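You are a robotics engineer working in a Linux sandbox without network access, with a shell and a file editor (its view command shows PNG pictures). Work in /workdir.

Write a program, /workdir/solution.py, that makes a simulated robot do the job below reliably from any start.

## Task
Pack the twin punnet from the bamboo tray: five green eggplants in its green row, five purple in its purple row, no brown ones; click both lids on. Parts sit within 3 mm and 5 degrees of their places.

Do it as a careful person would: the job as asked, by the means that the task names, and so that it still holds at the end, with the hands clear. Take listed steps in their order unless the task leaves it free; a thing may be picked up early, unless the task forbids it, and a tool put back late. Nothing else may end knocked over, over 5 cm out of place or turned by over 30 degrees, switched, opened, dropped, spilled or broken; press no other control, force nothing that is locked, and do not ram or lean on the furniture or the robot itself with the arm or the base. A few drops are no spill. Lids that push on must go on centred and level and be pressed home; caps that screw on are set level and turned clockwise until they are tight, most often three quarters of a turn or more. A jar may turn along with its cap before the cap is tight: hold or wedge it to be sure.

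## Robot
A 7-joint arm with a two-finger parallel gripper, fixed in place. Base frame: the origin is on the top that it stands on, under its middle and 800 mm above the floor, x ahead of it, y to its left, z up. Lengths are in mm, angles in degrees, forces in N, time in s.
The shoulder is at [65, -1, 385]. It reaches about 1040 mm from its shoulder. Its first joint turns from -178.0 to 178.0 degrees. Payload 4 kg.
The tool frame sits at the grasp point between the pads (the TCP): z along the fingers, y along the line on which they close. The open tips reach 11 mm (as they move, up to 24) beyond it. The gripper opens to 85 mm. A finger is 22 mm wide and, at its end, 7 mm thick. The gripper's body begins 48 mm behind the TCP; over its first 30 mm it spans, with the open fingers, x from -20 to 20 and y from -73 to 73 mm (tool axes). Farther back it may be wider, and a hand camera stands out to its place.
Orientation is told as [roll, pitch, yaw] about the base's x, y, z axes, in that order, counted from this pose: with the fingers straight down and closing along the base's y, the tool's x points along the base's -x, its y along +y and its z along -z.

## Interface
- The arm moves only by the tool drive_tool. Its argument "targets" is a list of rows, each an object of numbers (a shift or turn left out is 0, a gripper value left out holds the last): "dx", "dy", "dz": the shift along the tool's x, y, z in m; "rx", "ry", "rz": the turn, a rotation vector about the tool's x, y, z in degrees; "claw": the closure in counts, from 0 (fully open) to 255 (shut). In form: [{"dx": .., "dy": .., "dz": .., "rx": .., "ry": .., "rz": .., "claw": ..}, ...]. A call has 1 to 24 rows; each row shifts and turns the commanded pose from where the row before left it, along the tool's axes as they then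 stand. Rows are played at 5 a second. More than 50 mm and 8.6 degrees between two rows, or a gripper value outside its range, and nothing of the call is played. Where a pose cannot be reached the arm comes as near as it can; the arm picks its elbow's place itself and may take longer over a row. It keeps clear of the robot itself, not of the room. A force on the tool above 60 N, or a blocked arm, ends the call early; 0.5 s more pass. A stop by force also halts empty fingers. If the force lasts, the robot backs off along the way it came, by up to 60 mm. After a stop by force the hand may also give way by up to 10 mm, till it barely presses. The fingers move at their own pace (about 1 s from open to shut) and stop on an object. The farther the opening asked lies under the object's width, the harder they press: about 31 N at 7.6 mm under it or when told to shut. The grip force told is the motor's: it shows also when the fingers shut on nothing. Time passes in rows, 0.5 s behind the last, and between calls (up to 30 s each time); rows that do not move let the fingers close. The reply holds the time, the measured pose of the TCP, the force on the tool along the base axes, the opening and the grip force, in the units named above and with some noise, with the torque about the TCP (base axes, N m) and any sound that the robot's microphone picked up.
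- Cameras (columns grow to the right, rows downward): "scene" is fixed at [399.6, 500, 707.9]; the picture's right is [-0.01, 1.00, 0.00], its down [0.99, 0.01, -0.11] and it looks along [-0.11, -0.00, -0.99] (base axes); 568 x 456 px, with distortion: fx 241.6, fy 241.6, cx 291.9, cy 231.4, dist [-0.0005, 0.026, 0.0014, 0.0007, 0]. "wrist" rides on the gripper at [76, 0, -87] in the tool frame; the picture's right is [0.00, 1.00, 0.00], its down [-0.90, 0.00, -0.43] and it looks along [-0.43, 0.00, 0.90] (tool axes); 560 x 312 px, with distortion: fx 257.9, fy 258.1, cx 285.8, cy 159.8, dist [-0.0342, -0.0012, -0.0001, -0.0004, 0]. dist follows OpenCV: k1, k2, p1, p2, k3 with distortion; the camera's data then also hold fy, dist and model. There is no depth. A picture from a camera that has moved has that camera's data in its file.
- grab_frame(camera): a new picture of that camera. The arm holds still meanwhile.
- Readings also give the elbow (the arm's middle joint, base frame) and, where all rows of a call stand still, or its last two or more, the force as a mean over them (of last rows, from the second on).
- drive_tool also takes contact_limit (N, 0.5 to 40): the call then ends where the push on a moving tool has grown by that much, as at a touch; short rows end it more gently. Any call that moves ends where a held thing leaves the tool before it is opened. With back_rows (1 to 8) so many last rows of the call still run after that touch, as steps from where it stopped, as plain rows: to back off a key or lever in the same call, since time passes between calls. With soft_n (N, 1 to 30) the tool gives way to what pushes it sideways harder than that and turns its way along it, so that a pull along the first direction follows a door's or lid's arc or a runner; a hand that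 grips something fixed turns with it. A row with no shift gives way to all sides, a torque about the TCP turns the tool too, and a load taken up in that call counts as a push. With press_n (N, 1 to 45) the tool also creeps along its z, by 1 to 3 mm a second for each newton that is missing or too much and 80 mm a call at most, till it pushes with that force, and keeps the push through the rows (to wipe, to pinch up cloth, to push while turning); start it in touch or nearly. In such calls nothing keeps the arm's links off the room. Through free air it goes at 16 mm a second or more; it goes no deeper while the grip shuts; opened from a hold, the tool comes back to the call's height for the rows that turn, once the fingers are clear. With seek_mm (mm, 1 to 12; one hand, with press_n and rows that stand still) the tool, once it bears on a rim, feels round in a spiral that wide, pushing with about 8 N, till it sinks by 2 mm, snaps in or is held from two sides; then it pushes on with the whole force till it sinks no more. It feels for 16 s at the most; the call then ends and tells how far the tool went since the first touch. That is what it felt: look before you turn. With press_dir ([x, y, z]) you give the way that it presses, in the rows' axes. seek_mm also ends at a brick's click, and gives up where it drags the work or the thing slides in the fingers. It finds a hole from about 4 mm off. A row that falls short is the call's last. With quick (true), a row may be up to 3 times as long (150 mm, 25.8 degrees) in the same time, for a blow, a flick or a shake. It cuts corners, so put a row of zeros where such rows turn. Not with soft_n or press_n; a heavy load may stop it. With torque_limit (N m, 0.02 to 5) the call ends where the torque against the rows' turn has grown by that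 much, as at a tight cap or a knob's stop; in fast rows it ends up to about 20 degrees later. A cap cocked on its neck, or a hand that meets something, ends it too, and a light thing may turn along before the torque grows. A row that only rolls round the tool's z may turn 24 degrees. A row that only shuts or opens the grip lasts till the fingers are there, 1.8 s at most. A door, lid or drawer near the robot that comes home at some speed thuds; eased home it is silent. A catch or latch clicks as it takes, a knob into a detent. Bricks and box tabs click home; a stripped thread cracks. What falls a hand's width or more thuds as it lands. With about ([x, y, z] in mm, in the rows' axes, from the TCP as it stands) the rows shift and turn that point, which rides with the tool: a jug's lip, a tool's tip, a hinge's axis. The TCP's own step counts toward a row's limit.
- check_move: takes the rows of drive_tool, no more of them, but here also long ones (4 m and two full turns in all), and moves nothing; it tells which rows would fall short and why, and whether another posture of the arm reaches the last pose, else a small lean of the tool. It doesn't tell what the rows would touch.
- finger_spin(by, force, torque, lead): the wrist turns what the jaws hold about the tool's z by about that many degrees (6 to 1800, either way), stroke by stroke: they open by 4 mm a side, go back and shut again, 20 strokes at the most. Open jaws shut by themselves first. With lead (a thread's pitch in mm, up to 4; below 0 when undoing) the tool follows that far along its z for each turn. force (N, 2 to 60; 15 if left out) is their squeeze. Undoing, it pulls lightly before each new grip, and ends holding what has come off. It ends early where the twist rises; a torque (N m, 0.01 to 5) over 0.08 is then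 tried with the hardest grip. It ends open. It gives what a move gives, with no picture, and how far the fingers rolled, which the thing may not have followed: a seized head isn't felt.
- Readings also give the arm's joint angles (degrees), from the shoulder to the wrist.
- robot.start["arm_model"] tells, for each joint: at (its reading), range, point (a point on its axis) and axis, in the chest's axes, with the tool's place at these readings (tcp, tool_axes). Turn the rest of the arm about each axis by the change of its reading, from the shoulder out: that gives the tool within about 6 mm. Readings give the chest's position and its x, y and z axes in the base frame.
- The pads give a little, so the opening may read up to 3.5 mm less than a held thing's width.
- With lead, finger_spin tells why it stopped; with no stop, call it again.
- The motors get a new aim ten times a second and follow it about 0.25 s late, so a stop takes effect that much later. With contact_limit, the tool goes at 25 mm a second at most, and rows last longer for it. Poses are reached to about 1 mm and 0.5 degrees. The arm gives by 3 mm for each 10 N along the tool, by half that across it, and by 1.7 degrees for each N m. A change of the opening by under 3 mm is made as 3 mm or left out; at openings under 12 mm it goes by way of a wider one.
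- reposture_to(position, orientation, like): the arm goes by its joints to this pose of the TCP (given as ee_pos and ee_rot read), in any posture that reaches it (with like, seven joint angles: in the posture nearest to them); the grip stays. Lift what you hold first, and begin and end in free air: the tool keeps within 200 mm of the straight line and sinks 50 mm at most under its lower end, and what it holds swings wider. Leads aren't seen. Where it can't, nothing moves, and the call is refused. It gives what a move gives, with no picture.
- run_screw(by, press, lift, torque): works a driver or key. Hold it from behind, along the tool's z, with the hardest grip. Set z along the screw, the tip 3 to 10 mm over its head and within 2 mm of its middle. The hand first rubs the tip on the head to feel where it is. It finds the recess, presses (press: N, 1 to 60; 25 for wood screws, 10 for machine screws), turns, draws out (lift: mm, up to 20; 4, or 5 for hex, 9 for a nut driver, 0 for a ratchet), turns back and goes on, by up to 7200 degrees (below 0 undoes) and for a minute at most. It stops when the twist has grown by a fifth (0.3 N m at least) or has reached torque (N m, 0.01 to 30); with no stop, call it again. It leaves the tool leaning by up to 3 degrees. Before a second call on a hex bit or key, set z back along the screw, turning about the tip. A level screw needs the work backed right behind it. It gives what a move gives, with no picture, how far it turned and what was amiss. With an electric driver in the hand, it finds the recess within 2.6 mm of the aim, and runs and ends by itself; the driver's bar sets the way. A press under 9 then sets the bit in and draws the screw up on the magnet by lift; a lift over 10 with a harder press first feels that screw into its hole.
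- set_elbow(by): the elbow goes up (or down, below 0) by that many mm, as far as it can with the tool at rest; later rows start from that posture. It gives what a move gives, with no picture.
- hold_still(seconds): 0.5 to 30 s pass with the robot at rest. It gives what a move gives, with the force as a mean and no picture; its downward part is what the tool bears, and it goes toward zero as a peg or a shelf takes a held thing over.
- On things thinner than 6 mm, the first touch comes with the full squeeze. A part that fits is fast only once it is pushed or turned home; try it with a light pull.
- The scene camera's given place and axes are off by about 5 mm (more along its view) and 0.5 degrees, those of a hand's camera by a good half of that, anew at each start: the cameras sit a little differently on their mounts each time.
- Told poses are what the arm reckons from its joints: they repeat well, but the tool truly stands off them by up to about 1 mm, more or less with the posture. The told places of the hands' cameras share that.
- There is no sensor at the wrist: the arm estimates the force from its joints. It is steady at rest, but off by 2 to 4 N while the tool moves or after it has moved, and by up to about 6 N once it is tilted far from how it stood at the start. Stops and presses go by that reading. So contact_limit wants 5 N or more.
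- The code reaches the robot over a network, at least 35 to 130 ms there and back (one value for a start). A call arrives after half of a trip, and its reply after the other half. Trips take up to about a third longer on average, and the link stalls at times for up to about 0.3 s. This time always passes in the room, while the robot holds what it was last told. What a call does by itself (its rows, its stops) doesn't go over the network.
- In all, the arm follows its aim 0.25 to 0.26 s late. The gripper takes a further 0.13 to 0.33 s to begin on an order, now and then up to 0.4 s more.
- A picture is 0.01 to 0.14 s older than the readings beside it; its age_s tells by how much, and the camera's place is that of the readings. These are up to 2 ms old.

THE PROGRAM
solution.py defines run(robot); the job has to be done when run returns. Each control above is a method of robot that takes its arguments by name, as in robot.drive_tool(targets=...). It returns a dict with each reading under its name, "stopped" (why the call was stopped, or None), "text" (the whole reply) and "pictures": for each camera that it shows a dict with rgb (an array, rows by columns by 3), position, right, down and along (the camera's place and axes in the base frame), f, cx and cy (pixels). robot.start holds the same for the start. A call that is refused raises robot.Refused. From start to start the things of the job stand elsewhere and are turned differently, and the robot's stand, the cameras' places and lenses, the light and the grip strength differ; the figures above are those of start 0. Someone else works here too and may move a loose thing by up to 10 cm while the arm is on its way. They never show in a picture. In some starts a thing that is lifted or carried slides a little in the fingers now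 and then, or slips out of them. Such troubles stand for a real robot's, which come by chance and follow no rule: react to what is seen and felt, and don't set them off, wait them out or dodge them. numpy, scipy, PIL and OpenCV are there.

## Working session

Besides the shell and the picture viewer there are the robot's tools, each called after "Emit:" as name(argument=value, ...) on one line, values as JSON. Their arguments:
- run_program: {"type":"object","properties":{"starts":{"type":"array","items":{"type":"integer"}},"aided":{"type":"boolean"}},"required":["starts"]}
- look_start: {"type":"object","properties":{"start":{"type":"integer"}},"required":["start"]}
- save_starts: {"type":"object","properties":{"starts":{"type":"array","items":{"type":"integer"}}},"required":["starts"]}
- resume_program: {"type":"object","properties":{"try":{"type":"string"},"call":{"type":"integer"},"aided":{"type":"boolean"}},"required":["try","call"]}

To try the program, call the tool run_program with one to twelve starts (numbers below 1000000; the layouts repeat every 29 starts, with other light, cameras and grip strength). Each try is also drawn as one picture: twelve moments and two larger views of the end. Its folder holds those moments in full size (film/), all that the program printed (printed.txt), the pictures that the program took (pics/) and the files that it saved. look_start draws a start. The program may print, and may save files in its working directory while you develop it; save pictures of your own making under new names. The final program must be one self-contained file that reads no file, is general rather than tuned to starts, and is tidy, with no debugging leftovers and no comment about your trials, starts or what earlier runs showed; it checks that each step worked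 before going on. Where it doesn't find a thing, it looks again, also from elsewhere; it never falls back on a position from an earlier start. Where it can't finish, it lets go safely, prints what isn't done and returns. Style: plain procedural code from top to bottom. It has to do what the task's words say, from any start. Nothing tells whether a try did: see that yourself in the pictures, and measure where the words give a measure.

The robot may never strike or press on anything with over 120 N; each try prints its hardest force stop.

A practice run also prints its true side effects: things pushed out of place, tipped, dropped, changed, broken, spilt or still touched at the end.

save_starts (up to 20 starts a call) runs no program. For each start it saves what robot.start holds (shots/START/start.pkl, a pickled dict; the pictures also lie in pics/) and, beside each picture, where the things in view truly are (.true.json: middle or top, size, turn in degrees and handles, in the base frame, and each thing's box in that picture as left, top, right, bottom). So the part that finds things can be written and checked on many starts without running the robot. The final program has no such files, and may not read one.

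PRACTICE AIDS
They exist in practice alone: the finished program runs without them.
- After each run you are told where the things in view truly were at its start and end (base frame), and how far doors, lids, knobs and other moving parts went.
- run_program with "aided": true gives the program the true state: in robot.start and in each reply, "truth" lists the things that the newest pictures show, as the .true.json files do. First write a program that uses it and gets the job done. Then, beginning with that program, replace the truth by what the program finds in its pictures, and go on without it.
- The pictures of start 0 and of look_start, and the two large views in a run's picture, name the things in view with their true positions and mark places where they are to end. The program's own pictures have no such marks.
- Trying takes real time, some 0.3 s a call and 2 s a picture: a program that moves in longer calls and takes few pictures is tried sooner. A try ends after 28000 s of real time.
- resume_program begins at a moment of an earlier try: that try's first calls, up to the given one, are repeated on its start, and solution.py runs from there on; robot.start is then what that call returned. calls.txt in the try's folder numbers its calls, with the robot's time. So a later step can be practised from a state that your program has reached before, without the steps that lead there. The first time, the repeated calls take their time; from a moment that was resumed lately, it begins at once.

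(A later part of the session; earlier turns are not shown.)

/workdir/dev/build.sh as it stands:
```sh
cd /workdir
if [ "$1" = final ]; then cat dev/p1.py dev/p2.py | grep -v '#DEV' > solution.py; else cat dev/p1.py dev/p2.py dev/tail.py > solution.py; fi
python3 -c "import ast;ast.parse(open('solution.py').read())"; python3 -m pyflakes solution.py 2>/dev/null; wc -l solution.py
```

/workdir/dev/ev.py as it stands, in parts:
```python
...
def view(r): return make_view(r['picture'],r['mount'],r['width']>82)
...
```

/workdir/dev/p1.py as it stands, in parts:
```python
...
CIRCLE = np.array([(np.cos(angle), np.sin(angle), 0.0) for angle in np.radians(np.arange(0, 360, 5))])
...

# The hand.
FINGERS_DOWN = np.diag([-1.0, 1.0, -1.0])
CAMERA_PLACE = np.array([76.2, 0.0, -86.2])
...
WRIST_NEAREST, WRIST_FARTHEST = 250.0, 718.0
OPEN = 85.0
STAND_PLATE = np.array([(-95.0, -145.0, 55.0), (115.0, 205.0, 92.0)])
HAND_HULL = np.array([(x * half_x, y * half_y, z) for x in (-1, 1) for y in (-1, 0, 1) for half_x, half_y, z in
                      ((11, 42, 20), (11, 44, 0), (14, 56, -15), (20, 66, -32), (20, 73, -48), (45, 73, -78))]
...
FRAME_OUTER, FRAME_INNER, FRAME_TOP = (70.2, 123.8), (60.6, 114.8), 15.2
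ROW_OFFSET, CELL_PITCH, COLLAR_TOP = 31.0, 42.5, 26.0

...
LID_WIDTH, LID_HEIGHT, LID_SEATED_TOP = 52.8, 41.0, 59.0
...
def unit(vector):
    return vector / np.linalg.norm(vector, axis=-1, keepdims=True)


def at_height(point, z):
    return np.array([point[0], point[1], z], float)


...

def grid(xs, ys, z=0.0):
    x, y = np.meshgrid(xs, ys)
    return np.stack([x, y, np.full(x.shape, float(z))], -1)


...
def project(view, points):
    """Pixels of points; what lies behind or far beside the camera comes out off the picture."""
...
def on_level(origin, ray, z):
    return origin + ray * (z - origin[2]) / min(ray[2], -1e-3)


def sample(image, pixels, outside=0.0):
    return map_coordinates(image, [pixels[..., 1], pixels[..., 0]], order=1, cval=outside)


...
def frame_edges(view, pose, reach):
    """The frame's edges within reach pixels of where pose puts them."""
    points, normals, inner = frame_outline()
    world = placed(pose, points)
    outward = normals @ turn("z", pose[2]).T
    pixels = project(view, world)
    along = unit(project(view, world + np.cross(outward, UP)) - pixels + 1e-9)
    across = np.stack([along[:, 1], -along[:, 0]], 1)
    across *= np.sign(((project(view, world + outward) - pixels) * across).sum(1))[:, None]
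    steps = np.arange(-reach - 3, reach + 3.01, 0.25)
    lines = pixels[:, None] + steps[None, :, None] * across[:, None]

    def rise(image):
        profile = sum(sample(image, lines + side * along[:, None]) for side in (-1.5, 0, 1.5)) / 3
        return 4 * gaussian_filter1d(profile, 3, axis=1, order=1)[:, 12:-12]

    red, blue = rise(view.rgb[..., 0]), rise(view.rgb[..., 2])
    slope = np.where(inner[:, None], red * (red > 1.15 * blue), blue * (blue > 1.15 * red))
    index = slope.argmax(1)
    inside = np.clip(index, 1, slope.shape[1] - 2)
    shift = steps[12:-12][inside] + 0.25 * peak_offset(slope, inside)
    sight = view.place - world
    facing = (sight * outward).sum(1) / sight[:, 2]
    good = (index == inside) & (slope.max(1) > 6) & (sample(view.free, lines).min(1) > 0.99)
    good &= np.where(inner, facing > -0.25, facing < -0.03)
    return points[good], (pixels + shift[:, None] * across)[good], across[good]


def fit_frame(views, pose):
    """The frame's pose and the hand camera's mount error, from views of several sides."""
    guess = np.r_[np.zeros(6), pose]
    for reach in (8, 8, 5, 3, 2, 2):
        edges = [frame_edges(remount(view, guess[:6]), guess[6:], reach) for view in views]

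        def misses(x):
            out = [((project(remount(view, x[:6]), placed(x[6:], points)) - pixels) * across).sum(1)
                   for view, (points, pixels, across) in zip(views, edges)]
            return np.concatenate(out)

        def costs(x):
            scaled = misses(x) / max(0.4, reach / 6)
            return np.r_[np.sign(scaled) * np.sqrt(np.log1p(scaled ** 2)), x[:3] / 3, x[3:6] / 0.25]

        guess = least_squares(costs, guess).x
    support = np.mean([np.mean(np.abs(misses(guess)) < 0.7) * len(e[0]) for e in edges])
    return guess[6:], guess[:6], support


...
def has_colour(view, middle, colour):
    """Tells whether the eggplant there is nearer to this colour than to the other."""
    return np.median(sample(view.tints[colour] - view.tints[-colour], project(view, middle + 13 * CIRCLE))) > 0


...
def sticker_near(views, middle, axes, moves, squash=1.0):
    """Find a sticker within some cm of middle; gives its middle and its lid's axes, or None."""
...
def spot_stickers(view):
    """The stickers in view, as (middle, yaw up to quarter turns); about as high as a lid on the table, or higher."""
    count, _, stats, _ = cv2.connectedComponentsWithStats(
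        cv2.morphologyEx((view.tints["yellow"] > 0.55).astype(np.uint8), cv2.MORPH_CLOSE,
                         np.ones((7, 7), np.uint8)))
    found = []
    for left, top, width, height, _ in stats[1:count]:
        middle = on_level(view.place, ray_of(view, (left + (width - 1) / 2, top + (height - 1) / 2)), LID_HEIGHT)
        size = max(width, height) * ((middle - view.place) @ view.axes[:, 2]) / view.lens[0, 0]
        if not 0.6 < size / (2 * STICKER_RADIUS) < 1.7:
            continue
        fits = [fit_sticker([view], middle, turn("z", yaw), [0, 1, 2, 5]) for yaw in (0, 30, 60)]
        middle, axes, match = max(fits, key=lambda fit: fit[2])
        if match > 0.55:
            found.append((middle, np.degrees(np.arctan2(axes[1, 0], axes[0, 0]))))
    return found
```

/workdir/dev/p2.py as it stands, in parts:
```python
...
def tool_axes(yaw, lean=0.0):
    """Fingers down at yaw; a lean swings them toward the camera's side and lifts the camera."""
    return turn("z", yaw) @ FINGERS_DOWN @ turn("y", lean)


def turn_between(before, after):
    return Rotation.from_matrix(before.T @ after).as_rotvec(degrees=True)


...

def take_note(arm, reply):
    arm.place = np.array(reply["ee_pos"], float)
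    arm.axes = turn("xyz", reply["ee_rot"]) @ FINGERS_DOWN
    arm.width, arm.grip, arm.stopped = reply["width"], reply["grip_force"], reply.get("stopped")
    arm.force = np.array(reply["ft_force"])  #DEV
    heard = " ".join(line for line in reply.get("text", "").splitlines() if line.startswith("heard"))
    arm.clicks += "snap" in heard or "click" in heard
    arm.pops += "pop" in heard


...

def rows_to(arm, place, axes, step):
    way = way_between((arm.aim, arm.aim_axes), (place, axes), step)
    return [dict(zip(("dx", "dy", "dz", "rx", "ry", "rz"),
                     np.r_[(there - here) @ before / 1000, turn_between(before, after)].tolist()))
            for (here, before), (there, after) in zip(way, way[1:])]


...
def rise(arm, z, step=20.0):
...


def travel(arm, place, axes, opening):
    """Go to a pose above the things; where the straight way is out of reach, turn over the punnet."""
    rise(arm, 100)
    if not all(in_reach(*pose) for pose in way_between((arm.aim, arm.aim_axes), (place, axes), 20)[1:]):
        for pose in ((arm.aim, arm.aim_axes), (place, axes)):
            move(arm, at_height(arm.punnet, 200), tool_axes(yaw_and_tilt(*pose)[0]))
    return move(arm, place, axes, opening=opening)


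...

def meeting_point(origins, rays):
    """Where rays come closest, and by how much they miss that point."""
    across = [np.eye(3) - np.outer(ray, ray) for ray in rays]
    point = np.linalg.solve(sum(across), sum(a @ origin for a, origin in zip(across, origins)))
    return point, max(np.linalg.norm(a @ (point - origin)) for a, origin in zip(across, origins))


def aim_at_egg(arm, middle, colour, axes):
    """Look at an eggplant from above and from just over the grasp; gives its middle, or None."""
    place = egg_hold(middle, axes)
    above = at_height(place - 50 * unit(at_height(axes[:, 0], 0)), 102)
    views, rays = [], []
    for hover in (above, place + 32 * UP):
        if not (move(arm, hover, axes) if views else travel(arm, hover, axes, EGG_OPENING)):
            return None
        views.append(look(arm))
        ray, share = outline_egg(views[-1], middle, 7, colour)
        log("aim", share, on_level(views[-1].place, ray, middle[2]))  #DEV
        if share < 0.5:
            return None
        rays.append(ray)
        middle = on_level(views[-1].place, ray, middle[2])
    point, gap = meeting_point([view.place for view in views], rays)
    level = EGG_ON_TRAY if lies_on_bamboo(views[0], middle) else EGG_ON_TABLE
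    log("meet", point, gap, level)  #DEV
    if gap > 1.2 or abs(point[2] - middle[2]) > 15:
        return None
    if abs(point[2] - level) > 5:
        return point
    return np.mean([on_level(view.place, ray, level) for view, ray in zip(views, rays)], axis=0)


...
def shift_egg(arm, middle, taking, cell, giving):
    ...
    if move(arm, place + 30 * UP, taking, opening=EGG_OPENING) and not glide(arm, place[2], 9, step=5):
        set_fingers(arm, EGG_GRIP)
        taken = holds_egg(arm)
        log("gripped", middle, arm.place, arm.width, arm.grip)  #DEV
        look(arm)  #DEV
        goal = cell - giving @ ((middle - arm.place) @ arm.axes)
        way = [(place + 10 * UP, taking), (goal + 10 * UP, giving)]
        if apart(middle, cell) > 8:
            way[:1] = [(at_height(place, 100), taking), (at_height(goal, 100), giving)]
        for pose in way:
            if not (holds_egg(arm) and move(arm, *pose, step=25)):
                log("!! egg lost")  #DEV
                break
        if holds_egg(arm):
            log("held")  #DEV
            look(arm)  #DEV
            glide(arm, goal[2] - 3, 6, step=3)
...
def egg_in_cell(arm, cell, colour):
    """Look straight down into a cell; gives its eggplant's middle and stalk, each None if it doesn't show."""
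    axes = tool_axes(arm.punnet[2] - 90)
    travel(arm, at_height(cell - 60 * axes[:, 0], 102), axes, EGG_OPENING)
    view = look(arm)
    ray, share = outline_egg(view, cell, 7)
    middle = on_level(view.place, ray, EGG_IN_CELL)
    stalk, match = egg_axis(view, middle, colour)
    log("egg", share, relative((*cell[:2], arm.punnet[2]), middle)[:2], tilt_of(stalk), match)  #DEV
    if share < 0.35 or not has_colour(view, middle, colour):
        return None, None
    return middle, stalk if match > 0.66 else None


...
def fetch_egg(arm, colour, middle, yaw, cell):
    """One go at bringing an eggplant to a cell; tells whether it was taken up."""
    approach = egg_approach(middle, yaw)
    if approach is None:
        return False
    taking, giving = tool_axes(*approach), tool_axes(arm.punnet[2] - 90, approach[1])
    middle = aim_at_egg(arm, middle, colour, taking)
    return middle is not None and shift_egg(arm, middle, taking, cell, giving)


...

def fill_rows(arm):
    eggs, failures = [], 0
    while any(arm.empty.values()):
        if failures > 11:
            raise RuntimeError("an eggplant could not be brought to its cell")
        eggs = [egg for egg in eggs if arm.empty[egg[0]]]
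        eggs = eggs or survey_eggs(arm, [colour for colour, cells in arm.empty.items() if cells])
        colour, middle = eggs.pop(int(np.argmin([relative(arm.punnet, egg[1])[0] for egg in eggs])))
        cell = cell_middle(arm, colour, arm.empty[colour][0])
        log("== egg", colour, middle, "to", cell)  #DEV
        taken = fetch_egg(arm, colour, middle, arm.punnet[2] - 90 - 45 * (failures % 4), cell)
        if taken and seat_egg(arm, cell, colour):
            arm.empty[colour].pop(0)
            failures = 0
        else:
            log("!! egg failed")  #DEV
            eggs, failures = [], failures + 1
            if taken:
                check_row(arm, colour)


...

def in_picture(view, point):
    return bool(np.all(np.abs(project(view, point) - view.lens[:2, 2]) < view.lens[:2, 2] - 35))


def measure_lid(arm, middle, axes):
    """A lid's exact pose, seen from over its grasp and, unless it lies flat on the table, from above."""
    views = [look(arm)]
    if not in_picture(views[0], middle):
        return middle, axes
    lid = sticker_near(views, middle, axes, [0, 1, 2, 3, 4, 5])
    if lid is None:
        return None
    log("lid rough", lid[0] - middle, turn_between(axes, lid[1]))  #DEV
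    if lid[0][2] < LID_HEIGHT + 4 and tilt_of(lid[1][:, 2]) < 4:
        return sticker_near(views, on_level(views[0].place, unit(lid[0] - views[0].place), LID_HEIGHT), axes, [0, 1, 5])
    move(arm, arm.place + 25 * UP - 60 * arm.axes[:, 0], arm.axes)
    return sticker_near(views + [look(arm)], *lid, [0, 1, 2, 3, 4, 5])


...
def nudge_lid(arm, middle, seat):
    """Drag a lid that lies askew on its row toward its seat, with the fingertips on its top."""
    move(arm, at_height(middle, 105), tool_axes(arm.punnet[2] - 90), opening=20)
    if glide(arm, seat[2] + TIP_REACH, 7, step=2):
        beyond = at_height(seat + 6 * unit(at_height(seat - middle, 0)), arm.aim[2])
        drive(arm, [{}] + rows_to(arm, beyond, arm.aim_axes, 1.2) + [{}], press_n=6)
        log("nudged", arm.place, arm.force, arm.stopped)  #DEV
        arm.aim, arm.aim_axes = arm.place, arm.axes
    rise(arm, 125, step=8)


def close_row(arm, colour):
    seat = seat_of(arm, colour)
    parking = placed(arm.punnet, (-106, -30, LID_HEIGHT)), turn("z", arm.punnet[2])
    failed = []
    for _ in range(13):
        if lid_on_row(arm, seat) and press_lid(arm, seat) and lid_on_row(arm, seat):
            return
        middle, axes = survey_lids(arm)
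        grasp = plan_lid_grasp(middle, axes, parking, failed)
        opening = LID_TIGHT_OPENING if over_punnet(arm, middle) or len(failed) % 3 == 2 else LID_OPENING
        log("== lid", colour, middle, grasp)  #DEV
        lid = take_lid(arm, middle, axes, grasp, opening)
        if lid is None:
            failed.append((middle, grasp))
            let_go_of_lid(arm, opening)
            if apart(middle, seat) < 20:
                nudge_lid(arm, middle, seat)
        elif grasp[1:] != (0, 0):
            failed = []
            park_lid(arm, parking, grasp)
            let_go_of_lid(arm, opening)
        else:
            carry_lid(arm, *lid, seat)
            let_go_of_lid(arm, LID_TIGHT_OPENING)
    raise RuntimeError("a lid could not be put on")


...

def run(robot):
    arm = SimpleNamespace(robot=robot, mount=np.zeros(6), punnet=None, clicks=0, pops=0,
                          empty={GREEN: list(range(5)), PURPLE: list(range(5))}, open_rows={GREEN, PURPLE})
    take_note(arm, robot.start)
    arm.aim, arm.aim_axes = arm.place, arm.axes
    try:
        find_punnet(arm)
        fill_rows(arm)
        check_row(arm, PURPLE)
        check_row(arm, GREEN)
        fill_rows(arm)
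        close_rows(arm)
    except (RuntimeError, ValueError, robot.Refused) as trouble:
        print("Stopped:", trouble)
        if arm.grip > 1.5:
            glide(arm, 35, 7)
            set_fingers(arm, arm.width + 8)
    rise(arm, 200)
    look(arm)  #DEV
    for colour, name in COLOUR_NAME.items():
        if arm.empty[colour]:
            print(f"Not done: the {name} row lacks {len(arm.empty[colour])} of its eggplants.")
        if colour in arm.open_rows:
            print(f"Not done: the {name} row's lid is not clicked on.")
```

```bash
cd /workdir; python3 - <<'E'
p=open('dev/p1.py').read()
def rep(a,b,n=1):
    global p
    assert p.count(a)==n,(a,p.count(a))
    p=p.replace(a,b)
rep('''    """Tells whether the eggplant there is nearer to this colour than to the other."""
    return np.median(sample(view.tints[colour] - view.tints[-colour], project(view, middle + 13 * CIRCLE))) > 0
''','''    """Tells whether the eggplant there is of this colour, however pale."""
    return np.median(sample(view.tints[colour], project(view, middle + 13 * CIRCLE))) > -0.12
''')
rep('''OPEN = 85.0
''','''OPEN = 85.0
ABOVE_THINGS = 100.0
''')
rep('''    """The stickers in view, as (middle, yaw up to quarter turns); about as high as a lid on the table, or higher."""''','''    """The lids' stickers in view, as (middle, yaw up to quarter turns)."""''')
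rep('''# The hand.
''','''# The hand (in the tool's axes), the arm's reach and the plate that it stands on.
''')
rep('''def grid(xs, ys, z=0.0):''','''def meeting_point(origins, rays):
    """Where rays come closest, and by how much they miss that point."""
    across = [np.eye(3) - np.outer(ray, ray) for ray in rays]
    point = np.linalg.solve(sum(across), sum(a @ origin for a, origin in zip(across, origins)))
    return point, max(np.linalg.norm(a @ (point - origin)) for a, origin in zip(across, origins))


def grid(xs, ys, z=0.0):''')
rep('''def sample(image, pixels, outside=0.0):''','''def in_picture(view, point):
    return bool(np.all(np.abs(project(view, point) - view.lens[:2, 2]) < view.lens[:2, 2] - 35))


def sample(image, pixels, outside=0.0):''')
rep('''    def rise(image):
''','''    def brightening(image):
''')
rep("red, blue = rise(view.rgb[..., 0]), rise(view.rgb[..., 2])","red, blue = brightening(view.rgb[..., 0]), brightening(view.rgb[..., 2])")
rep('''    """The frame's pose and the hand camera's mount error, from views of several sides."""''','''    """From views of several sides: the frame's pose, the camera's mount error and the edge points per view."""''')
open('dev/p1.py','w').write(p)

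p=open('dev/p2.py').read()
rep('''def meeting_point(origins, rays):
    """Where rays come closest, and by how much they miss that point."""
    across = [np.eye(3) - np.outer(ray, ray) for ray in rays]
    point = np.linalg.solve(sum(across), sum(a @ origin for a, origin in zip(across, origins)))
    return point, max(np.linalg.norm(a @ (point - origin)) for a, origin in zip(across, origins))


''','')
rep('''def in_picture(view, point):
    return bool(np.all(np.abs(project(view, point) - view.lens[:2, 2]) < view.lens[:2, 2] - 35))


''','')
rep('''def turn_between(before, after):''','''def across_rows(arm, lean=0.0):
    """The hand's axes with the fingers closing across the punnet's rows."""
    return tool_axes(arm.punnet[2] - 90, lean)


def turn_between(before, after):''')
rep("tool_axes(arm.punnet[2] - 90, approach[1])","across_rows(arm, approach[1])")
p=p.replace("tool_axes(arm.punnet[2] - 90)","across_rows(arm)")
rep("rise(arm, 100)","rise(arm, ABOVE_THINGS)",2)
rep("[(at_height(place, 100), taking), (at_height(goal, 100), giving)]","[(at_height(place, ABOVE_THINGS), taking), (at_height(goal, ABOVE_THINGS), giving)]")
rep("at_height(axes[:, 0], 0)), 102)","at_height(axes[:, 0], 0)), ABOVE_THINGS + 2)")
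rep("at_height(cell - 60 * axes[:, 0], 102)","at_height(cell - 60 * axes[:, 0], ABOVE_THINGS + 2)")
rep("at_height(middle, 105)","at_height(middle, ABOVE_THINGS + 5)")
rep('''        return sticker_near(views, on_level(views[0].place, unit(lid[0] - views[0].place), LID_HEIGHT), axes, [0, 1, 5])
''','''        on_table = on_level(views[0].place, unit(lid[0] - views[0].place), LID_HEIGHT)
        return sticker_near(views, on_table, axes, [0, 1, 5])
''')
rep('''def take_note(arm, reply):
''','''def take_note(arm, reply):
    """Keep a reply's readings, and count the lids heard to snap on or pop off."""
''')
rep('''def rows_to(arm, place, axes, step):
''','''def rows_to(arm, place, axes, step):
    """The rows that take the commanded pose to this one."""
''')
rep('''def fill_rows(arm):
''','''def fill_rows(arm):
    """Bring eggplants to the empty cells, those nearest the punnet first, and check each one there."""
''')
rep('''def close_row(arm, colour):
''','''def close_row(arm, colour):
    """Bring a lid onto this row, press it home and see that it sits right."""
''')
rep('''def run(robot):
    arm = SimpleNamespace(robot=robot, mount=np.zeros(6), punnet=None, clicks=0, pops=0,
''','''def run(robot):
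    # arm holds the last readings, the commanded pose (aim) and what is known of the job.
    arm = SimpleNamespace(robot=robot, mount=np.zeros(6), punnet=None, clicks=0, pops=0,
''')
open('dev/p2.py','w').write(p)
E
sed -i 's/^RESUME = .*/RESUME = None/' dev/tail.py; sh dev/build.sh final; awk 'length>118{print FILENAME": "FNR": "length}' solution.py
python3 - <<'E'
import ast,re
s=open('/workdir/solution.py').read();t=ast.parse(s)
names=[n.name for n in t.body if isinstance(n,ast.FunctionDef)]+[x.id for n in t.body if isinstance(n,ast.Assign) for x in ast.walk(n.targets[0]) if isinstance(x,ast.Name)]
print('unused',[n for n in names if len(re.findall(r'\b'+n+r'\b',s))<2])
E
grep -n "DEV\|log(\|keep(" solution.py | grep -v np.log; sh dev/build.sh; grep FAULTS dev/tail.py | head -1
```

```text
1065 solution.py
unused ['run', 'COLLAR_TOP']
1151 solution.py
FAULTS = dict(egg=0, lid=0)
```

```bash
cd /workdir; sed -i 's/^ROW_OFFSET, CELL_PITCH, COLLAR_TOP = 31.0, 42.5, 26.0/ROW_OFFSET, CELL_PITCH = 31.0, 42.5/' dev/p1.py; sh dev/build.sh; grep -n "^ROW_OFFSET" solution.py
```

```text
1151 solution.py
40:ROW_OFFSET, CELL_PITCH = 31.0, 42.5
```

Emit:
run_program(starts=[131,132,133,134,135,136,137,138,139,140,141,142])

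```text
start 131: the program ran to its end; ended at 386 s after 338 calls; force stops 0; side effects: none; picture: runs/025_start131/film.png
truly, at the start (base frame, mm): trimmed eggplant middle [527.0, 545.0, 24.0], turned 11.0 degrees; trimmed eggplant middle [487.0, 506.0, 24.0], turned 151.0 degrees; trimmed eggplant middle [448.0, 465.0, 24.0], turned -23.0 degrees; trimmed eggplant middle [530.0, 465.0, 24.0], turned 46.0 degrees; trimmed eggplant middle [489.0, 424.0, 24.0], turned 38.0 degrees; trimmed eggplant middle [616.0, 462.0, 24.0], turned -103.0 degrees; trimmed eggplant middle [573.0, 423.0, 24.0], turned -50.0 degrees; trimmed eggplant middle [530.0, 378.0, 24.0], turned 124.0 degrees; trimmed eggplant middle [611.0, 382.0, 24.0], turned -164.0 degrees; trimmed eggplant middle [571.0, 341.0, 24.0], turned -137.0 degrees; punnet lid middle [296.0, 227.0, 21.0], turned -137.0 degrees; punnet lid middle [213.0, 180.0, 21.0], turned -135.0 degrees; scale bowl middle [658.0, -134.0, 212.0], turned -135.0 degrees; dial scale cradle middle [658.0, -134.0, 185.0], slid to -0.0 (shut -2.0, open 16.0); scale needle middle [608.0, -85.0, 94.0], turned to -0.0 degrees (shut -60.0, open 410.0); dial scale middle [657.0, -134.0, 83.0], turned -135.0 degrees
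truly, at the end (base frame, mm): trimmed eggplant middle [342.0, 415.0, 31.0], turned 11.0 degrees; trimmed eggplant middle [357.0, 310.0, 31.0], turned 151.0 degrees; trimmed eggplant middle [461.0, 294.0, 31.0], turned -23.0 degrees; trimmed eggplant middle [327.0, 341.0, 31.0], turned 46.0 degrees; trimmed eggplant middle [432.0, 325.0, 31.0], turned 37.0 degrees; trimmed eggplant middle [297.0, 371.0, 31.0], turned -9.0 degrees; trimmed eggplant middle [371.0, 385.0, 31.0], turned -51.0 degrees; trimmed eggplant middle [417.0, 250.0, 31.0], turned 123.0 degrees; trimmed eggplant middle [401.0, 356.0, 31.0], turned -164.0 degrees; trimmed eggplant middle [387.0, 281.0, 31.0], turned -137.0 degrees; punnet lid middle [401.0, 355.0, 39.0], turned -135.0 degrees; punnet lid middle [357.0, 311.0, 39.0], turned -135.0 degrees; twin punnet middle [379.0, 333.0, 18.0], turned -135.0 degrees; bamboo tray middle [551.0, 442.0, 8.0], turned -135.0 degrees; spoiled eggplant middle [572.0, 505.0, 24.0], turned 144.0 degrees; spoiled eggplant middle [653.0, 421.0, 24.0], turned 173.0 degrees
truly, parts that move: dial scale cradle slides from -2 (shut) to 16 (open) mm: -0 at the start, -0 to -0 on the way, -0 at the end; scale needle turns from -60 (shut) to 410 (open) degrees: -0 at the start, -0 to -0 on the way, -0 at the end

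start 132: the program ran to its end; ended at 435 s after 358 calls; force stops 0; side effects: none; picture: runs/025_start132/film.png
truly, at the start (base frame, mm): trimmed eggplant middle [761.0, 74.0, 24.0], turned -31.0 degrees; trimmed eggplant middle [706.0, 72.0, 24.0], turned 109.0 degrees; trimmed eggplant middle [649.0, 68.0, 24.0], turned -66.0 degrees; trimmed eggplant middle [710.0, 13.0, 24.0], turned 3.0 degrees; trimmed eggplant middle [652.0, 11.0, 24.0], turned -5.0 degrees; trimmed eggplant middle [770.0, -47.0, 24.0], turned -146.0 degrees; trimmed eggplant middle [712.0, -47.0, 24.0], turned -93.0 degrees; trimmed eggplant middle [651.0, -51.0, 24.0], turned 81.0 degrees; trimmed eggplant middle [713.0, -103.0, 24.0], turned 154.0 degrees; trimmed eggplant middle [656.0, -106.0, 24.0], turned 180.0 degrees; punnet lid middle [364.0, -81.0, 21.0], turned -180.0 degrees; punnet lid middle [265.0, -37.0, 21.0], turned -176.0 degrees; twin punnet middle [503.0, -33.0, 18.0], turned 180.0 degrees; bamboo tray middle [709.0, -18.0, 8.0], turned -178.0 degrees; spoiled eggplant middle [768.0, 14.0, 24.0], turned 102.0 degrees
truly, at the end (base frame, mm): trimmed eggplant middle [534.0, 51.0, 31.0], turned -31.0 degrees; trimmed eggplant middle [473.0, -33.0, 31.0], turned 108.0 degrees; trimmed eggplant middle [535.0, -119.0, 31.0], turned -66.0 degrees; trimmed eggplant middle [474.0, 9.0, 31.0], turned 3.0 degrees; trimmed eggplant middle [536.0, -75.0, 31.0], turned -5.0 degrees; trimmed eggplant middle [472.0, 52.0, 31.0], turned -146.0 degrees; trimmed eggplant middle [535.0, -33.0, 31.0], turned -93.0 degrees; trimmed eggplant middle [473.0, -117.0, 31.0], turned 81.0 degrees; trimmed eggplant middle [534.0, 10.0, 31.0], turned 154.0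 degrees; trimmed eggplant middle [472.0, -75.0, 31.0], turned -180.0 degrees; punnet lid middle [534.0, -33.0, 39.0], turned -180.0 degrees; punnet lid middle [472.0, -33.0, 39.0], turned 180.0 degrees; twin punnet middle [503.0, -33.0, 18.0], turned -180.0 degrees; bamboo tray middle [709.0, -18.0, 8.0], turned -178.0 degrees; spoiled eggplant middle [768.0, 14.0, 24.0], turned 102.0 degrees; spoiled eggplant middle [770.0, -103.0, 24.0], turned 131.0 degrees

start 133: the program ran to its end; ended at 454 s after 385 calls; force stops 0; side effects: none; picture: runs/025_start133/film.png
truly, at the start (base frame, mm): trimmed eggplant middle [494.0, 526.0, 24.0], turned 11.0 degrees; trimmed eggplant middle [454.0, 488.0, 24.0], turned 150.0 degrees; trimmed eggplant middle [414.0, 448.0, 24.0], turned -24.0 degrees; trimmed eggplant middle [496.0, 447.0, 24.0], turned 45.0 degrees; trimmed eggplant middle [455.0, 407.0, 24.0], turned 37.0 degrees; trimmed eggplant middle [582.0, 442.0, 24.0], turned -104.0 degrees; trimmed eggplant middle [538.0, 404.0, 24.0], turned -51.0 degrees; trimmed eggplant middle [495.0, 360.0, 24.0], turned 123.0 degrees; trimmed eggplant middle [576.0, 362.0, 24.0], turned -164.0 degrees; trimmed eggplant middle [536.0, 322.0, 24.0], turned -138.0 degrees; punnet lid middle [259.0, 211.0, 21.0], turned -139.0 degrees; punnet lid middle [206.0, 86.0, 21.0], turned -112.0 degrees; twin punnet middle [344.0, 297.0, 18.0], turned -135.0 degrees
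truly, at the end (base frame, mm): trimmed eggplant middle [305.0, 378.0, 31.0], turned 11.0 degrees; trimmed eggplant middle [321.0, 275.0, 31.0], turned 151.0 degrees; trimmed eggplant middle [395.0, 289.0, 31.0], turned -24.0 degrees; trimmed eggplant middle [292.0, 305.0, 31.0], turned 45.0 degrees; trimmed eggplant middle [425.0, 259.0, 31.0], turned 38.0 degrees; trimmed eggplant middle [261.0, 335.0, 31.0], turned -104.0 degrees; trimmed eggplant middle [336.0, 349.0, 31.0], turned -52.0 degrees; trimmed eggplant middle [381.0, 216.0, 31.0], turned 121.0 degrees; trimmed eggplant middle [364.0, 319.0, 31.0], turned -165.0 degrees; trimmed eggplant middle [351.0, 247.0, 31.0], turned -139.0 degrees; punnet lid middle [366.0, 320.0, 39.0], turned -135.0 degrees; punnet lid middle [322.0, 276.0, 39.0], turned -135.0 degrees; twin punnet middle [344.0, 298.0, 18.0], turned -135.0 degrees; bamboo tray middle [516.0, 424.0, 8.0], turned -136.0 degrees; spoiled eggplant middle [539.0, 486.0, 24.0], turned 144.0 degrees; spoiled eggplant middle [619.0, 401.0, 24.0], turned 173.0 degrees
truly, parts that move: scale needle turns from -60 (shut) to 410 (open) degrees: -0 at the start, -0 to -0 on the way, -0 at the end

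start 134: the program ran to its end; ended at 380 s after 323 calls; force stops 0; side effects: none; picture: runs/025_start134/film.png
truly, at the start (base frame, mm): trimmed eggplant middle [433.0, 543.0, 24.0], turned 11.0 degrees; trimmed eggplant middle [393.0, 505.0, 24.0], turned 151.0 degrees; trimmed eggplant middle [354.0, 464.0, 24.0], turned -23.0 degrees; trimmed eggplant middle [436.0, 464.0, 24.0], turned 46.0 degrees; trimmed eggplant middle [395.0, 423.0, 24.0], turned 38.0 degrees; trimmed eggplant middle [522.0, 461.0, 24.0], turned -103.0 degrees; trimmed eggplant middle [479.0, 422.0, 24.0], turned -50.0 degrees; trimmed eggplant middle [436.0, 377.0, 24.0], turned 124.0 degrees; trimmed eggplant middle [517.0, 380.0, 24.0], turned -164.0 degrees; trimmed eggplant middle [477.0, 340.0, 24.0], turned -137.0 degrees; punnet lid middle [249.0, 211.0, 21.0], turned -141.0 degrees; punnet lid middle [219.0, 116.0, 21.0], turned -136.0 degrees; twin punnet middle [344.0, 297.0, 18.0], turned -135.0 degrees; spoiled eggplant middle [559.0, 420.0, 24.0], turned 173.0 degrees; bamboo tray middle [457.0, 441.0, 8.0], turned -135.0 degrees; spoiled eggplant middle [478.0, 504.0, 24.0], turned 144.0 degrees
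truly, at the end (base frame, mm): trimmed eggplant middle [306.0, 380.0, 31.0], turned 11.0 degrees; trimmed eggplant middle [323.0, 276.0, 31.0], turned 151.0 degrees; trimmed eggplant middle [427.0, 259.0, 31.0], turned -24.0 degrees; trimmed eggplant middle [292.0, 307.0, 31.0], turned 46.0 degrees; trimmed eggplant middle [397.0, 290.0, 31.0], turned 37.0 degrees; trimmed eggplant middle [262.0, 336.0, 31.0], turned -102.0 degrees; trimmed eggplant middle [336.0, 349.0, 31.0], turned -50.0 degrees; trimmed eggplant middle [382.0, 216.0, 31.0], turned 122.0 degrees; trimmed eggplant middle [366.0, 319.0, 31.0], turned -164.0 degrees; trimmed eggplant middle [352.0, 247.0, 31.0], turned -137.0 degrees; punnet lid middle [366.0, 319.0, 39.0], turned -135.0 degrees; punnet lid middle [322.0, 276.0, 39.0], turned -135.0 degrees; twin punnet middle [344.0, 298.0, 18.0], turned -135.0 degrees; bamboo tray middle [457.0, 441.0, 8.0], turned -135.0 degrees; spoiled eggplant middle [478.0, 504.0, 24.0], turned 144.0 degrees; spoiled eggplant middle [559.0, 420.0, 24.0], turned 173.0 degrees

start 135: the program ran to its end; ended at 475 s after 405 calls; force stops 0; side effects: none; picture: runs/025_start135/film.png
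truly, at the start (base frame, mm): trimmed eggplant middle [506.0, 542.0, 24.0], turned 15.0 degrees; trimmed eggplant middle [469.0, 501.0, 24.0], turned 155.0 degrees; trimmed eggplant middle [433.0, 457.0, 24.0], turned -19.0 degrees; trimmed eggplant middle [514.0, 463.0, 24.0], turned 50.0 degrees; trimmed eggplant middle [476.0, 420.0, 24.0], turned 42.0 degrees; trimmed eggplant middle [600.0, 466.0, 24.0], turned -99.0 degrees; trimmed eggplant middle [560.0, 424.0, 24.0], turned -46.0 degrees; trimmed eggplant middle [521.0, 377.0, 24.0], turned 128.0 degrees; trimmed eggplant middle [601.0, 386.0, 24.0], turned -160.0 degrees; trimmed eggplant middle [564.0, 342.0, 24.0], turned -133.0 degrees; punnet lid middle [268.0, 255.0, 21.0], turned -132.0 degrees; punnet lid middle [240.0, 142.0, 21.0], turned -128.0 degrees; twin punnet middle [379.0, 332.0, 18.0], turned -135.0 degrees; bamboo tray middle [537.0, 442.0, 8.0], turned -131.0 degrees; spoiled eggplant middle [640.0, 428.0, 24.0], turned 177.0 degrees; spoiled eggplant middle [554.0, 506.0, 24.0], turned 148.0 degrees
truly, at the end (base frame, mm): trimmed eggplant middle [342.0, 416.0, 31.0], turned 18.0 degrees; trimmed eggplant middle [357.0, 311.0, 31.0], turned 155.0 degrees; trimmed eggplant middle [461.0, 294.0, 31.0], turned -20.0 degrees; trimmed eggplant middle [328.0, 341.0, 31.0], turned 50.0 degrees; trimmed eggplant middle [432.0, 324.0, 31.0], turned 43.0 degrees; trimmed eggplant middle [297.0, 371.0, 31.0], turned -99.0 degrees; trimmed eggplant middle [402.0, 355.0, 31.0], turned -48.0 degrees; trimmed eggplant middle [418.0, 251.0, 31.0], turned 127.0 degrees; trimmed eggplant middle [371.0, 385.0, 31.0], turned -160.0 degrees; trimmed eggplant middle [386.0, 281.0, 31.0], turned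 -133.0 degrees; punnet lid middle [400.0, 354.0, 39.0], turned -135.0 degrees; punnet lid middle [356.0, 310.0, 39.0], turned -135.0 degrees; twin punnet middle [378.0, 332.0, 18.0], turned -135.0 degrees; bamboo tray middle [537.0, 442.0, 8.0], turned -131.0 degrees; spoiled eggplant middle [554.0, 506.0, 24.0], turned 148.0 degrees; spoiled eggplant middle [640.0, 428.0, 24.0], turned 177.0 degrees

start 136: the program ran to its end; ended at 382 s after 326 calls; force stops 0; side effects: none; picture: runs/025_start136/film.png
truly, at the start (base frame, mm): trimmed eggplant middle [524.0, 550.0, 24.0], turned 14.0 degrees; trimmed eggplant middle [486.0, 510.0, 24.0], turned 154.0 degrees; trimmed eggplant middle [449.0, 467.0, 24.0], turned -21.0 degrees; trimmed eggplant middle [530.0, 471.0, 24.0], turned 48.0 degrees; trimmed eggplant middle [491.0, 428.0, 24.0], turned 40.0 degrees; trimmed eggplant middle [616.0, 472.0, 24.0], turned -101.0 degrees; trimmed eggplant middle [575.0, 431.0, 24.0], turned -48.0 degrees; trimmed eggplant middle [535.0, 384.0, 24.0], turned 126.0 degrees; trimmed eggplant middle [615.0, 391.0, 24.0], turned -161.0 degrees; trimmed eggplant middle [577.0, 349.0, 24.0], turned -135.0 degrees; punnet lid middle [269.0, 257.0, 21.0], turned 45.0 degrees; punnet lid middle [217.0, 135.0, 21.0], turned -140.0 degrees; scale bowl middle [658.0, -134.0, 212.0], turned -135.0 degrees; dial scale cradle middle [658.0, -134.0, 185.0], slid to -0.0 (shut -2.0, open 16.0); twin punnet middle [379.0, 332.0, 18.0], turned -135.0 degrees; zero screw middle [600.0, -192.0, 110.0], turned to 0.0 degrees (shut -150.0, open 150.0)
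truly, at the end (base frame, mm): trimmed eggplant middle [343.0, 415.0, 31.0], turned 99.0 degrees; trimmed eggplant middle [358.0, 311.0, 31.0], turned 154.0 degrees; trimmed eggplant middle [463.0, 295.0, 31.0], turned -21.0 degrees; trimmed eggplant middle [328.0, 342.0, 31.0], turned 48.0 degrees; trimmed eggplant middle [432.0, 325.0, 31.0], turned 40.0 degrees; trimmed eggplant middle [297.0, 370.0, 31.0], turned -6.0 degrees; trimmed eggplant middle [402.0, 356.0, 31.0], turned -48.0 degrees; trimmed eggplant middle [418.0, 251.0, 31.0], turned 126.0 degrees; trimmed eggplant middle [371.0, 386.0, 31.0], turned -161.0 degrees; trimmed eggplant middle [387.0, 281.0, 31.0], turned -135.0 degrees; punnet lid middle [401.0, 355.0, 39.0], turned 45.0 degrees; punnet lid middle [357.0, 311.0, 39.0], turned -135.0 degrees; twin punnet middle [379.0, 333.0, 18.0], turned -135.0 degrees; bamboo tray middle [552.0, 449.0, 8.0], turned -132.0 degrees; spoiled eggplant middle [571.0, 513.0, 24.0], turned 147.0 degrees; spoiled eggplant middle [655.0, 433.0, 24.0], turned 176.0 degrees
truly, parts that move: dial scale cradle slides from -2 (shut) to 16 (open) mm: -0 at the start, -0 to -0 on the way, -0 at the end; zero screw turns from -150 (shut) to 150 (open) degrees: 0 at the start, 0 to 0 on the way, 0 at the end

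start 137: the program ran to its end; ended at 386 s after 343 calls; force stops 0; side effects: none; picture: runs/025_start137/film.png
truly, at the start (base frame, mm): trimmed eggplant middle [761.0, 178.0, 24.0], turned -32.0 degrees; trimmed eggplant middle [706.0, 177.0, 24.0], turned 108.0 degrees; trimmed eggplant middle [649.0, 174.0, 24.0], turned -67.0 degrees; trimmed eggplant middle [709.0, 118.0, 24.0], turned 2.0 degrees; trimmed eggplant middle [651.0, 117.0, 24.0], turned -6.0 degrees; trimmed eggplant middle [768.0, 57.0, 24.0], turned -147.0 degrees; trimmed eggplant middle [710.0, 58.0, 24.0], turned -94.0 degrees; trimmed eggplant middle [649.0, 55.0, 24.0], turned 80.0 degrees; trimmed eggplant middle [710.0, 2.0, 24.0], turned 153.0 degrees; trimmed eggplant middle [653.0, 0.0, 24.0], turned 179.0 degrees; punnet lid middle [383.0, 60.0, 21.0], turned -177.0 degrees; punnet lid middle [271.0, 18.0, 21.0], turned 167.0 degrees; scale bowl middle [370.0, -460.0, 212.0], turned 180.0 degrees; scale needle middle [370.0, -391.0, 94.0], turned to -0.0 degrees (shut -60.0, open 410.0); dial scale middle [370.0, -460.0, 83.0], turned 180.0 degrees; zero screw middle [288.0, -460.0, 110.0], turned to 0.0 degrees (shut -150.0, open 150.0)
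truly, at the end (base frame, mm): trimmed eggplant middle [535.0, 151.0, 31.0], turned 44.0 degrees; trimmed eggplant middle [473.0, 67.0, 31.0], turned 107.0 degrees; trimmed eggplant middle [535.0, -19.0, 31.0], turned -67.0 degrees; trimmed eggplant middle [474.0, 109.0, 31.0], turned 3.0 degrees; trimmed eggplant middle [536.0, 24.0, 31.0], turned -6.0 degrees; trimmed eggplant middle [473.0, 152.0, 31.0], turned -147.0 degrees; trimmed eggplant middle [535.0, 109.0, 31.0], turned -94.0 degrees; trimmed eggplant middle [472.0, -18.0, 31.0], turned 80.0 degrees; trimmed eggplant middle [536.0, 67.0, 31.0], turned 154.0 degrees; trimmed eggplant middle [473.0, 25.0, 31.0], turned 180.0 degrees; punnet lid middle [535.0, 67.0, 39.0], turned -180.0 degrees; punnet lid middle [473.0, 67.0, 39.0], turned -180.0 degrees; twin punnet middle [504.0, 67.0, 18.0], turned 180.0 degrees; bamboo tray middle [708.0, 87.0, 8.0], turned -178.0 degrees; spoiled eggplant middle [767.0, 119.0, 24.0], turned 101.0 degrees; spoiled eggplant middle [768.0, 2.0, 24.0], turned 130.0 degrees
truly, parts that move: scale needle turns from -60 (shut) to 410 (open) degrees: -0 at the start, -0 to -0 on the way, -0 at the end; zero screw turns from -150 (shut) to 150 (open) degrees: 0 at the start, 0 to 0 on the way, 0 at the end; top left drawer unit drawer slides from 0 (shut) to 393 (open) mm: 0 at the start, 0 to 0 on the way, 0 at the end; top right drawer unit drawer slides from 0 (shut) to 393 (open) mm: 0 at the start, 0 to 0 on the way, 0 at the end

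start 138: the program ran to its end; ended at 351 s after 308 calls; force stops 0; side effects: none; picture: runs/025_start138/film.png
truly, at the start (base frame, mm): trimmed eggplant middle [515.0, 616.0, 24.0], turned 12.0 degrees; trimmed eggplant middle [476.0, 577.0, 24.0], turned 151.0 degrees; trimmed eggplant middle [437.0, 536.0, 24.0], turned -23.0 degrees; trimmed eggplant middle [518.0, 536.0, 24.0], turned 46.0 degrees; trimmed eggplant middle [478.0, 495.0, 24.0], turned 38.0 degrees; trimmed eggplant middle [604.0, 533.0, 24.0], turned -103.0 degrees; trimmed eggplant middle [561.0, 494.0, 24.0], turned -50.0 degrees; trimmed eggplant middle [519.0, 449.0, 24.0], turned 124.0 degrees; trimmed eggplant middle [600.0, 453.0, 24.0], turned -164.0 degrees; trimmed eggplant middle [560.0, 412.0, 24.0], turned -137.0 degrees; punnet lid middle [277.0, 346.0, 21.0], turned -136.0 degrees; punnet lid middle [243.0, 196.0, 21.0], turned -116.0 degrees; scale bowl middle [658.0, -64.0, 212.0], turned -135.0 degrees; dial scale cradle middle [658.0, -64.0, 185.0], slid to -0.0 (shut -2.0, open 16.0); scale needle middle [608.0, -14.0, 94.0], turned to -0.0 degrees (shut -60.0, open 410.0); zero screw middle [600.0, -121.0, 110.0], turned to 0.0 degrees (shut -150.0, open 150.0)
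truly, at the end (base frame, mm): trimmed eggplant middle [342.0, 485.0, 31.0], turned 93.0 degrees; trimmed eggplant middle [359.0, 383.0, 31.0], turned 151.0 degrees; trimmed eggplant middle [462.0, 364.0, 31.0], turned -23.0 degrees; trimmed eggplant middle [328.0, 412.0, 31.0], turned 46.0 degrees; trimmed eggplant middle [433.0, 395.0, 31.0], turned 37.0 degrees; trimmed eggplant middle [298.0, 442.0, 31.0], turned -13.0 degrees; trimmed eggplant middle [372.0, 455.0, 31.0], turned -50.0 degrees; trimmed eggplant middle [418.0, 322.0, 31.0], turned 123.0 degrees; trimmed eggplant middle [401.0, 425.0, 31.0], turned -163.0 degrees; trimmed eggplant middle [388.0, 352.0, 31.0], turned -138.0 degrees; punnet lid middle [401.0, 426.0, 39.0], turned -135.0 degrees; punnet lid middle [357.0, 382.0, 39.0], turned -135.0 degrees; twin punnet middle [379.0, 404.0, 18.0], turned -135.0 degrees; bamboo tray middle [539.0, 513.0, 8.0], turned -135.0 degrees; spoiled eggplant middle [560.0, 576.0, 24.0], turned 145.0 degrees; spoiled eggplant middle [642.0, 492.0, 24.0], turned 173.0 degrees
truly, parts that move: dial scale cradle slides from -2 (shut) to 16 (open) mm: -0 at the start, -0 to -0 on the way, -0 at the end; scale needle turns from -60 (shut) to 410 (open) degrees: -0 at the start, -0 to -0 on the way, -0 at the end; zero screw turns from -150 (shut) to 150 (open) degrees: 0 at the start, 0 to 0 on the way, 0 at the end

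start 139: the program ran to its end; ended at 410 s after 328 calls; force stops 0; side effects: none; picture: runs/025_start139/film.png
truly, at the start (base frame, mm): trimmed eggplant middle [778.0, 104.0, 24.0], turned -35.0 degrees; trimmed eggplant middle [722.0, 106.0, 24.0], turned 105.0 degrees; trimmed eggplant middle [665.0, 106.0, 24.0], turned -70.0 degrees; trimmed eggplant middle [722.0, 47.0, 24.0], turned -1.0 degrees; trimmed eggplant middle [664.0, 48.0, 24.0], turned -9.0 degrees; trimmed eggplant middle [778.0, -18.0, 24.0], turned -150.0 degrees; trimmed eggplant middle [721.0, -13.0, 24.0], turned -97.0 degrees; trimmed eggplant middle [659.0, -13.0, 24.0], turned 77.0 degrees; trimmed eggplant middle [717.0, -69.0, 24.0], turned 150.0 degrees; trimmed eggplant middle [660.0, -68.0, 24.0], turned 176.0 degrees; punnet lid middle [376.0, 41.0, 21.0], turned 176.0 degrees; punnet lid middle [247.0, 58.0, 21.0], turned -178.0 degrees; twin punnet middle [503.0, 67.0, 18.0], turned -180.0 degrees
truly, at the end (base frame, mm): trimmed eggplant middle [533.0, 152.0, 31.0], turned 47.0 degrees; trimmed eggplant middle [473.0, 67.0, 31.0], turned 104.0 degrees; trimmed eggplant middle [535.0, 24.0, 31.0], turned -70.0 degrees; trimmed eggplant middle [473.0, 110.0, 31.0], turned -1.0 degrees; trimmed eggplant middle [534.0, -18.0, 31.0], turned -9.0 degrees; trimmed eggplant middle [473.0, 151.0, 31.0], turned -59.0 degrees; trimmed eggplant middle [533.0, 111.0, 31.0], turned -98.0 degrees; trimmed eggplant middle [471.0, -17.0, 31.0], turned 75.0 degrees; trimmed eggplant middle [535.0, 68.0, 31.0], turned 150.0 degrees; trimmed eggplant middle [473.0, 26.0, 31.0], turned 176.0 degrees; punnet lid middle [535.0, 67.0, 39.0], turned -180.0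 degrees; punnet lid middle [473.0, 67.0, 39.0], turned 180.0 degrees; twin punnet middle [504.0, 67.0, 18.0], turned 180.0 degrees; bamboo tray middle [719.0, 16.0, 8.0], turned 179.0 degrees; spoiled eggplant middle [780.0, 44.0, 24.0], turned 98.0 degrees; spoiled eggplant middle [775.0, -73.0, 24.0], turned 127.0 degrees

start 140: the program ran to its end; ended at 386 s after 339 calls; force stops 0; side effects: none; picture: runs/025_start140/film.png
truly, at the start (base frame, mm): trimmed eggplant middle [488.0, 565.0, 24.0], turned 17.0 degrees; trimmed eggplant middle [453.0, 523.0, 24.0], turned 157.0 degrees; trimmed eggplant middle [418.0, 478.0, 24.0], turned -17.0 degrees; trimmed eggplant middle [500.0, 487.0, 24.0], turned 52.0 degrees; trimmed eggplant middle [463.0, 442.0, 24.0], turned 44.0 degrees; trimmed eggplant middle [585.0, 492.0, 24.0], turned -98.0 degrees; trimmed eggplant middle [546.0, 449.0, 24.0], turned -44.0 degrees; trimmed eggplant middle [509.0, 400.0, 24.0], turned 129.0 degrees; trimmed eggplant middle [589.0, 412.0, 24.0], turned -158.0 degrees; trimmed eggplant middle [553.0, 368.0, 24.0], turned -132.0 degrees; punnet lid middle [294.0, 231.0, 21.0], turned -132.0 degrees; punnet lid middle [217.0, 172.0, 21.0], turned -131.0 degrees; twin punnet middle [379.0, 332.0, 18.0], turned -135.0 degrees; bamboo tray middle [522.0, 466.0, 8.0], turned -129.0 degrees; spoiled eggplant middle [537.0, 531.0, 24.0], turned 150.0 degrees
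truly, at the end (base frame, mm): trimmed eggplant middle [341.0, 414.0, 31.0], turned 17.0 degrees; trimmed eggplant middle [358.0, 312.0, 31.0], turned 157.0 degrees; trimmed eggplant middle [462.0, 295.0, 31.0], turned -18.0 degrees; trimmed eggplant middle [328.0, 342.0, 31.0], turned 52.0 degrees; trimmed eggplant middle [432.0, 325.0, 31.0], turned 44.0 degrees; trimmed eggplant middle [297.0, 371.0, 31.0], turned -6.0 degrees; trimmed eggplant middle [401.0, 355.0, 31.0], turned -45.0 degrees; trimmed eggplant middle [417.0, 251.0, 31.0], turned 129.0 degrees; trimmed eggplant middle [371.0, 385.0, 31.0], turned -158.0 degrees; trimmed eggplant middle [388.0, 281.0, 31.0], turned -131.0 degrees; punnet lid middle [401.0, 355.0, 39.0], turned -135.0 degrees; punnet lid middle [357.0, 311.0, 39.0], turned -135.0 degrees; twin punnet middle [379.0, 333.0, 18.0], turned -135.0 degrees; bamboo tray middle [522.0, 466.0, 8.0], turned -129.0 degrees; spoiled eggplant middle [537.0, 531.0, 24.0], turned 150.0 degrees; spoiled eggplant middle [627.0, 456.0, 24.0], turned 179.0 degrees
truly, parts that move: scale needle turns from -60 (shut) to 410 (open) degrees: -0 at the start, -0 to -0 on the way, -0 at the end

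start 141: the program ran to its end; ended at 371 s after 325 calls; force stops 0; side effects: none; picture: runs/025_start141/film.png
truly, at the start (base frame, mm): trimmed eggplant middle [509.0, 579.0, 24.0], turned 10.0 degrees; trimmed eggplant middle [469.0, 541.0, 24.0], turned 150.0 degrees; trimmed eggplant middle [429.0, 501.0, 24.0], turned -25.0 degrees; trimmed eggplant middle [510.0, 499.0, 24.0], turned 44.0 degrees; trimmed eggplant middle [468.0, 459.0, 24.0], turned 36.0 degrees; trimmed eggplant middle [596.0, 493.0, 24.0], turned -105.0 degrees; trimmed eggplant middle [552.0, 456.0, 24.0], turned -52.0 degrees; trimmed eggplant middle [508.0, 412.0, 24.0], turned 122.0 degrees; trimmed eggplant middle [589.0, 413.0, 24.0], turned -165.0 degrees; trimmed eggplant middle [548.0, 374.0, 24.0], turned -139.0 degrees; punnet lid middle [282.0, 254.0, 21.0], turned -133.0 degrees; punnet lid middle [197.0, 159.0, 21.0], turned -109.0 degrees; twin punnet middle [379.0, 332.0, 18.0], turned -135.0 degrees
truly, at the end (base frame, mm): trimmed eggplant middle [341.0, 416.0, 31.0], turned 93.0 degrees; trimmed eggplant middle [357.0, 311.0, 31.0], turned 150.0 degrees; trimmed eggplant middle [430.0, 325.0, 31.0], turned -25.0 degrees; trimmed eggplant middle [326.0, 342.0, 31.0], turned 44.0 degrees; trimmed eggplant middle [460.0, 295.0, 31.0], turned 37.0 degrees; trimmed eggplant middle [297.0, 372.0, 31.0], turned -13.0 degrees; trimmed eggplant middle [371.0, 385.0, 31.0], turned -52.0 degrees; trimmed eggplant middle [417.0, 251.0, 31.0], turned 122.0 degrees; trimmed eggplant middle [401.0, 356.0, 31.0], turned -165.0 degrees; trimmed eggplant middle [386.0, 282.0, 31.0], turned -139.0 degrees; punnet lid middle [401.0, 355.0, 39.0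], turned -135.0 degrees; punnet lid middle [357.0, 311.0, 39.0], turned -135.0 degrees; twin punnet middle [379.0, 333.0, 18.0], turned -135.0 degrees; bamboo tray middle [530.0, 476.0, 8.0], turned -136.0 degrees; spoiled eggplant middle [553.0, 538.0, 24.0], turned 143.0 degrees; spoiled eggplant middle [632.0, 452.0, 24.0], turned 172.0 degrees
truly, parts that move: top left drawer unit drawer slides from 0 (shut) to 393 (open) mm: 0 at the start, 0 to 0 on the way, 0 at the end; top right drawer unit drawer slides from 0 (shut) to 393 (open) mm: 0 at the start, 0 to 0 on the way, 0 at the end

start 142: the program ran to its end; ended at 374 s after 323 calls; force stops 0; side effects: none; picture: runs/025_start142/film.png
truly, at the start (base frame, mm): trimmed eggplant middle [491.0, 603.0, 24.0], turned 2.0 degrees; trimmed eggplant middle [445.0, 572.0, 24.0], turned 142.0 degrees; trimmed eggplant middle [400.0, 537.0, 24.0], turned -33.0 degrees; trimmed eggplant middle [481.0, 524.0, 24.0], turned 36.0 degrees; trimmed eggplant middle [433.0, 491.0, 24.0], turned 28.0 degrees; trimmed eggplant middle [564.0, 507.0, 24.0], turned -113.0 degrees; trimmed eggplant middle [515.0, 475.0, 24.0], turned -60.0 degrees; trimmed eggplant middle [466.0, 438.0, 24.0], turned 114.0 degrees; trimmed eggplant middle [547.0, 428.0, 24.0], turned -173.0 degrees; trimmed eggplant middle [501.0, 395.0, 24.0], turned -147.0 degrees; punnet lid middle [297.0, 223.0, 21.0], turned -125.0 degrees; punnet lid middle [130.0, 216.0, 21.0], turned 36.0 degrees
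truly, at the end (base frame, mm): trimmed eggplant middle [305.0, 452.0, 31.0], turned 82.0 degrees; trimmed eggplant middle [291.0, 377.0, 31.0], turned 142.0 degrees; trimmed eggplant middle [396.0, 361.0, 31.0], turned -33.0 degrees; trimmed eggplant middle [322.0, 347.0, 31.0], turned 36.0 degrees; trimmed eggplant middle [427.0, 331.0, 31.0], turned 28.0 degrees; trimmed eggplant middle [260.0, 407.0, 31.0], turned -113.0 degrees; trimmed eggplant middle [336.0, 420.0, 31.0], turned -59.0 degrees; trimmed eggplant middle [352.0, 317.0, 31.0], turned 114.0 degrees; trimmed eggplant middle [365.0, 391.0, 31.0], turned -173.0 degrees; trimmed eggplant middle [381.0, 286.0, 31.0], turned -147.0 degrees; punnet lid middle [366.0, 390.0, 39.0], turned -135.0 degrees; punnet lid middle [322.0, 346.0, 39.0], turned 45.0 degrees; twin punnet middle [344.0, 368.0, 18.0], turned -135.0 degrees; bamboo tray middle [497.0, 498.0, 8.0], turned -144.0 degrees; spoiled eggplant middle [529.0, 557.0, 24.0], turned 135.0 degrees; spoiled eggplant middle [595.0, 460.0, 24.0], turned 164.0 degrees
```

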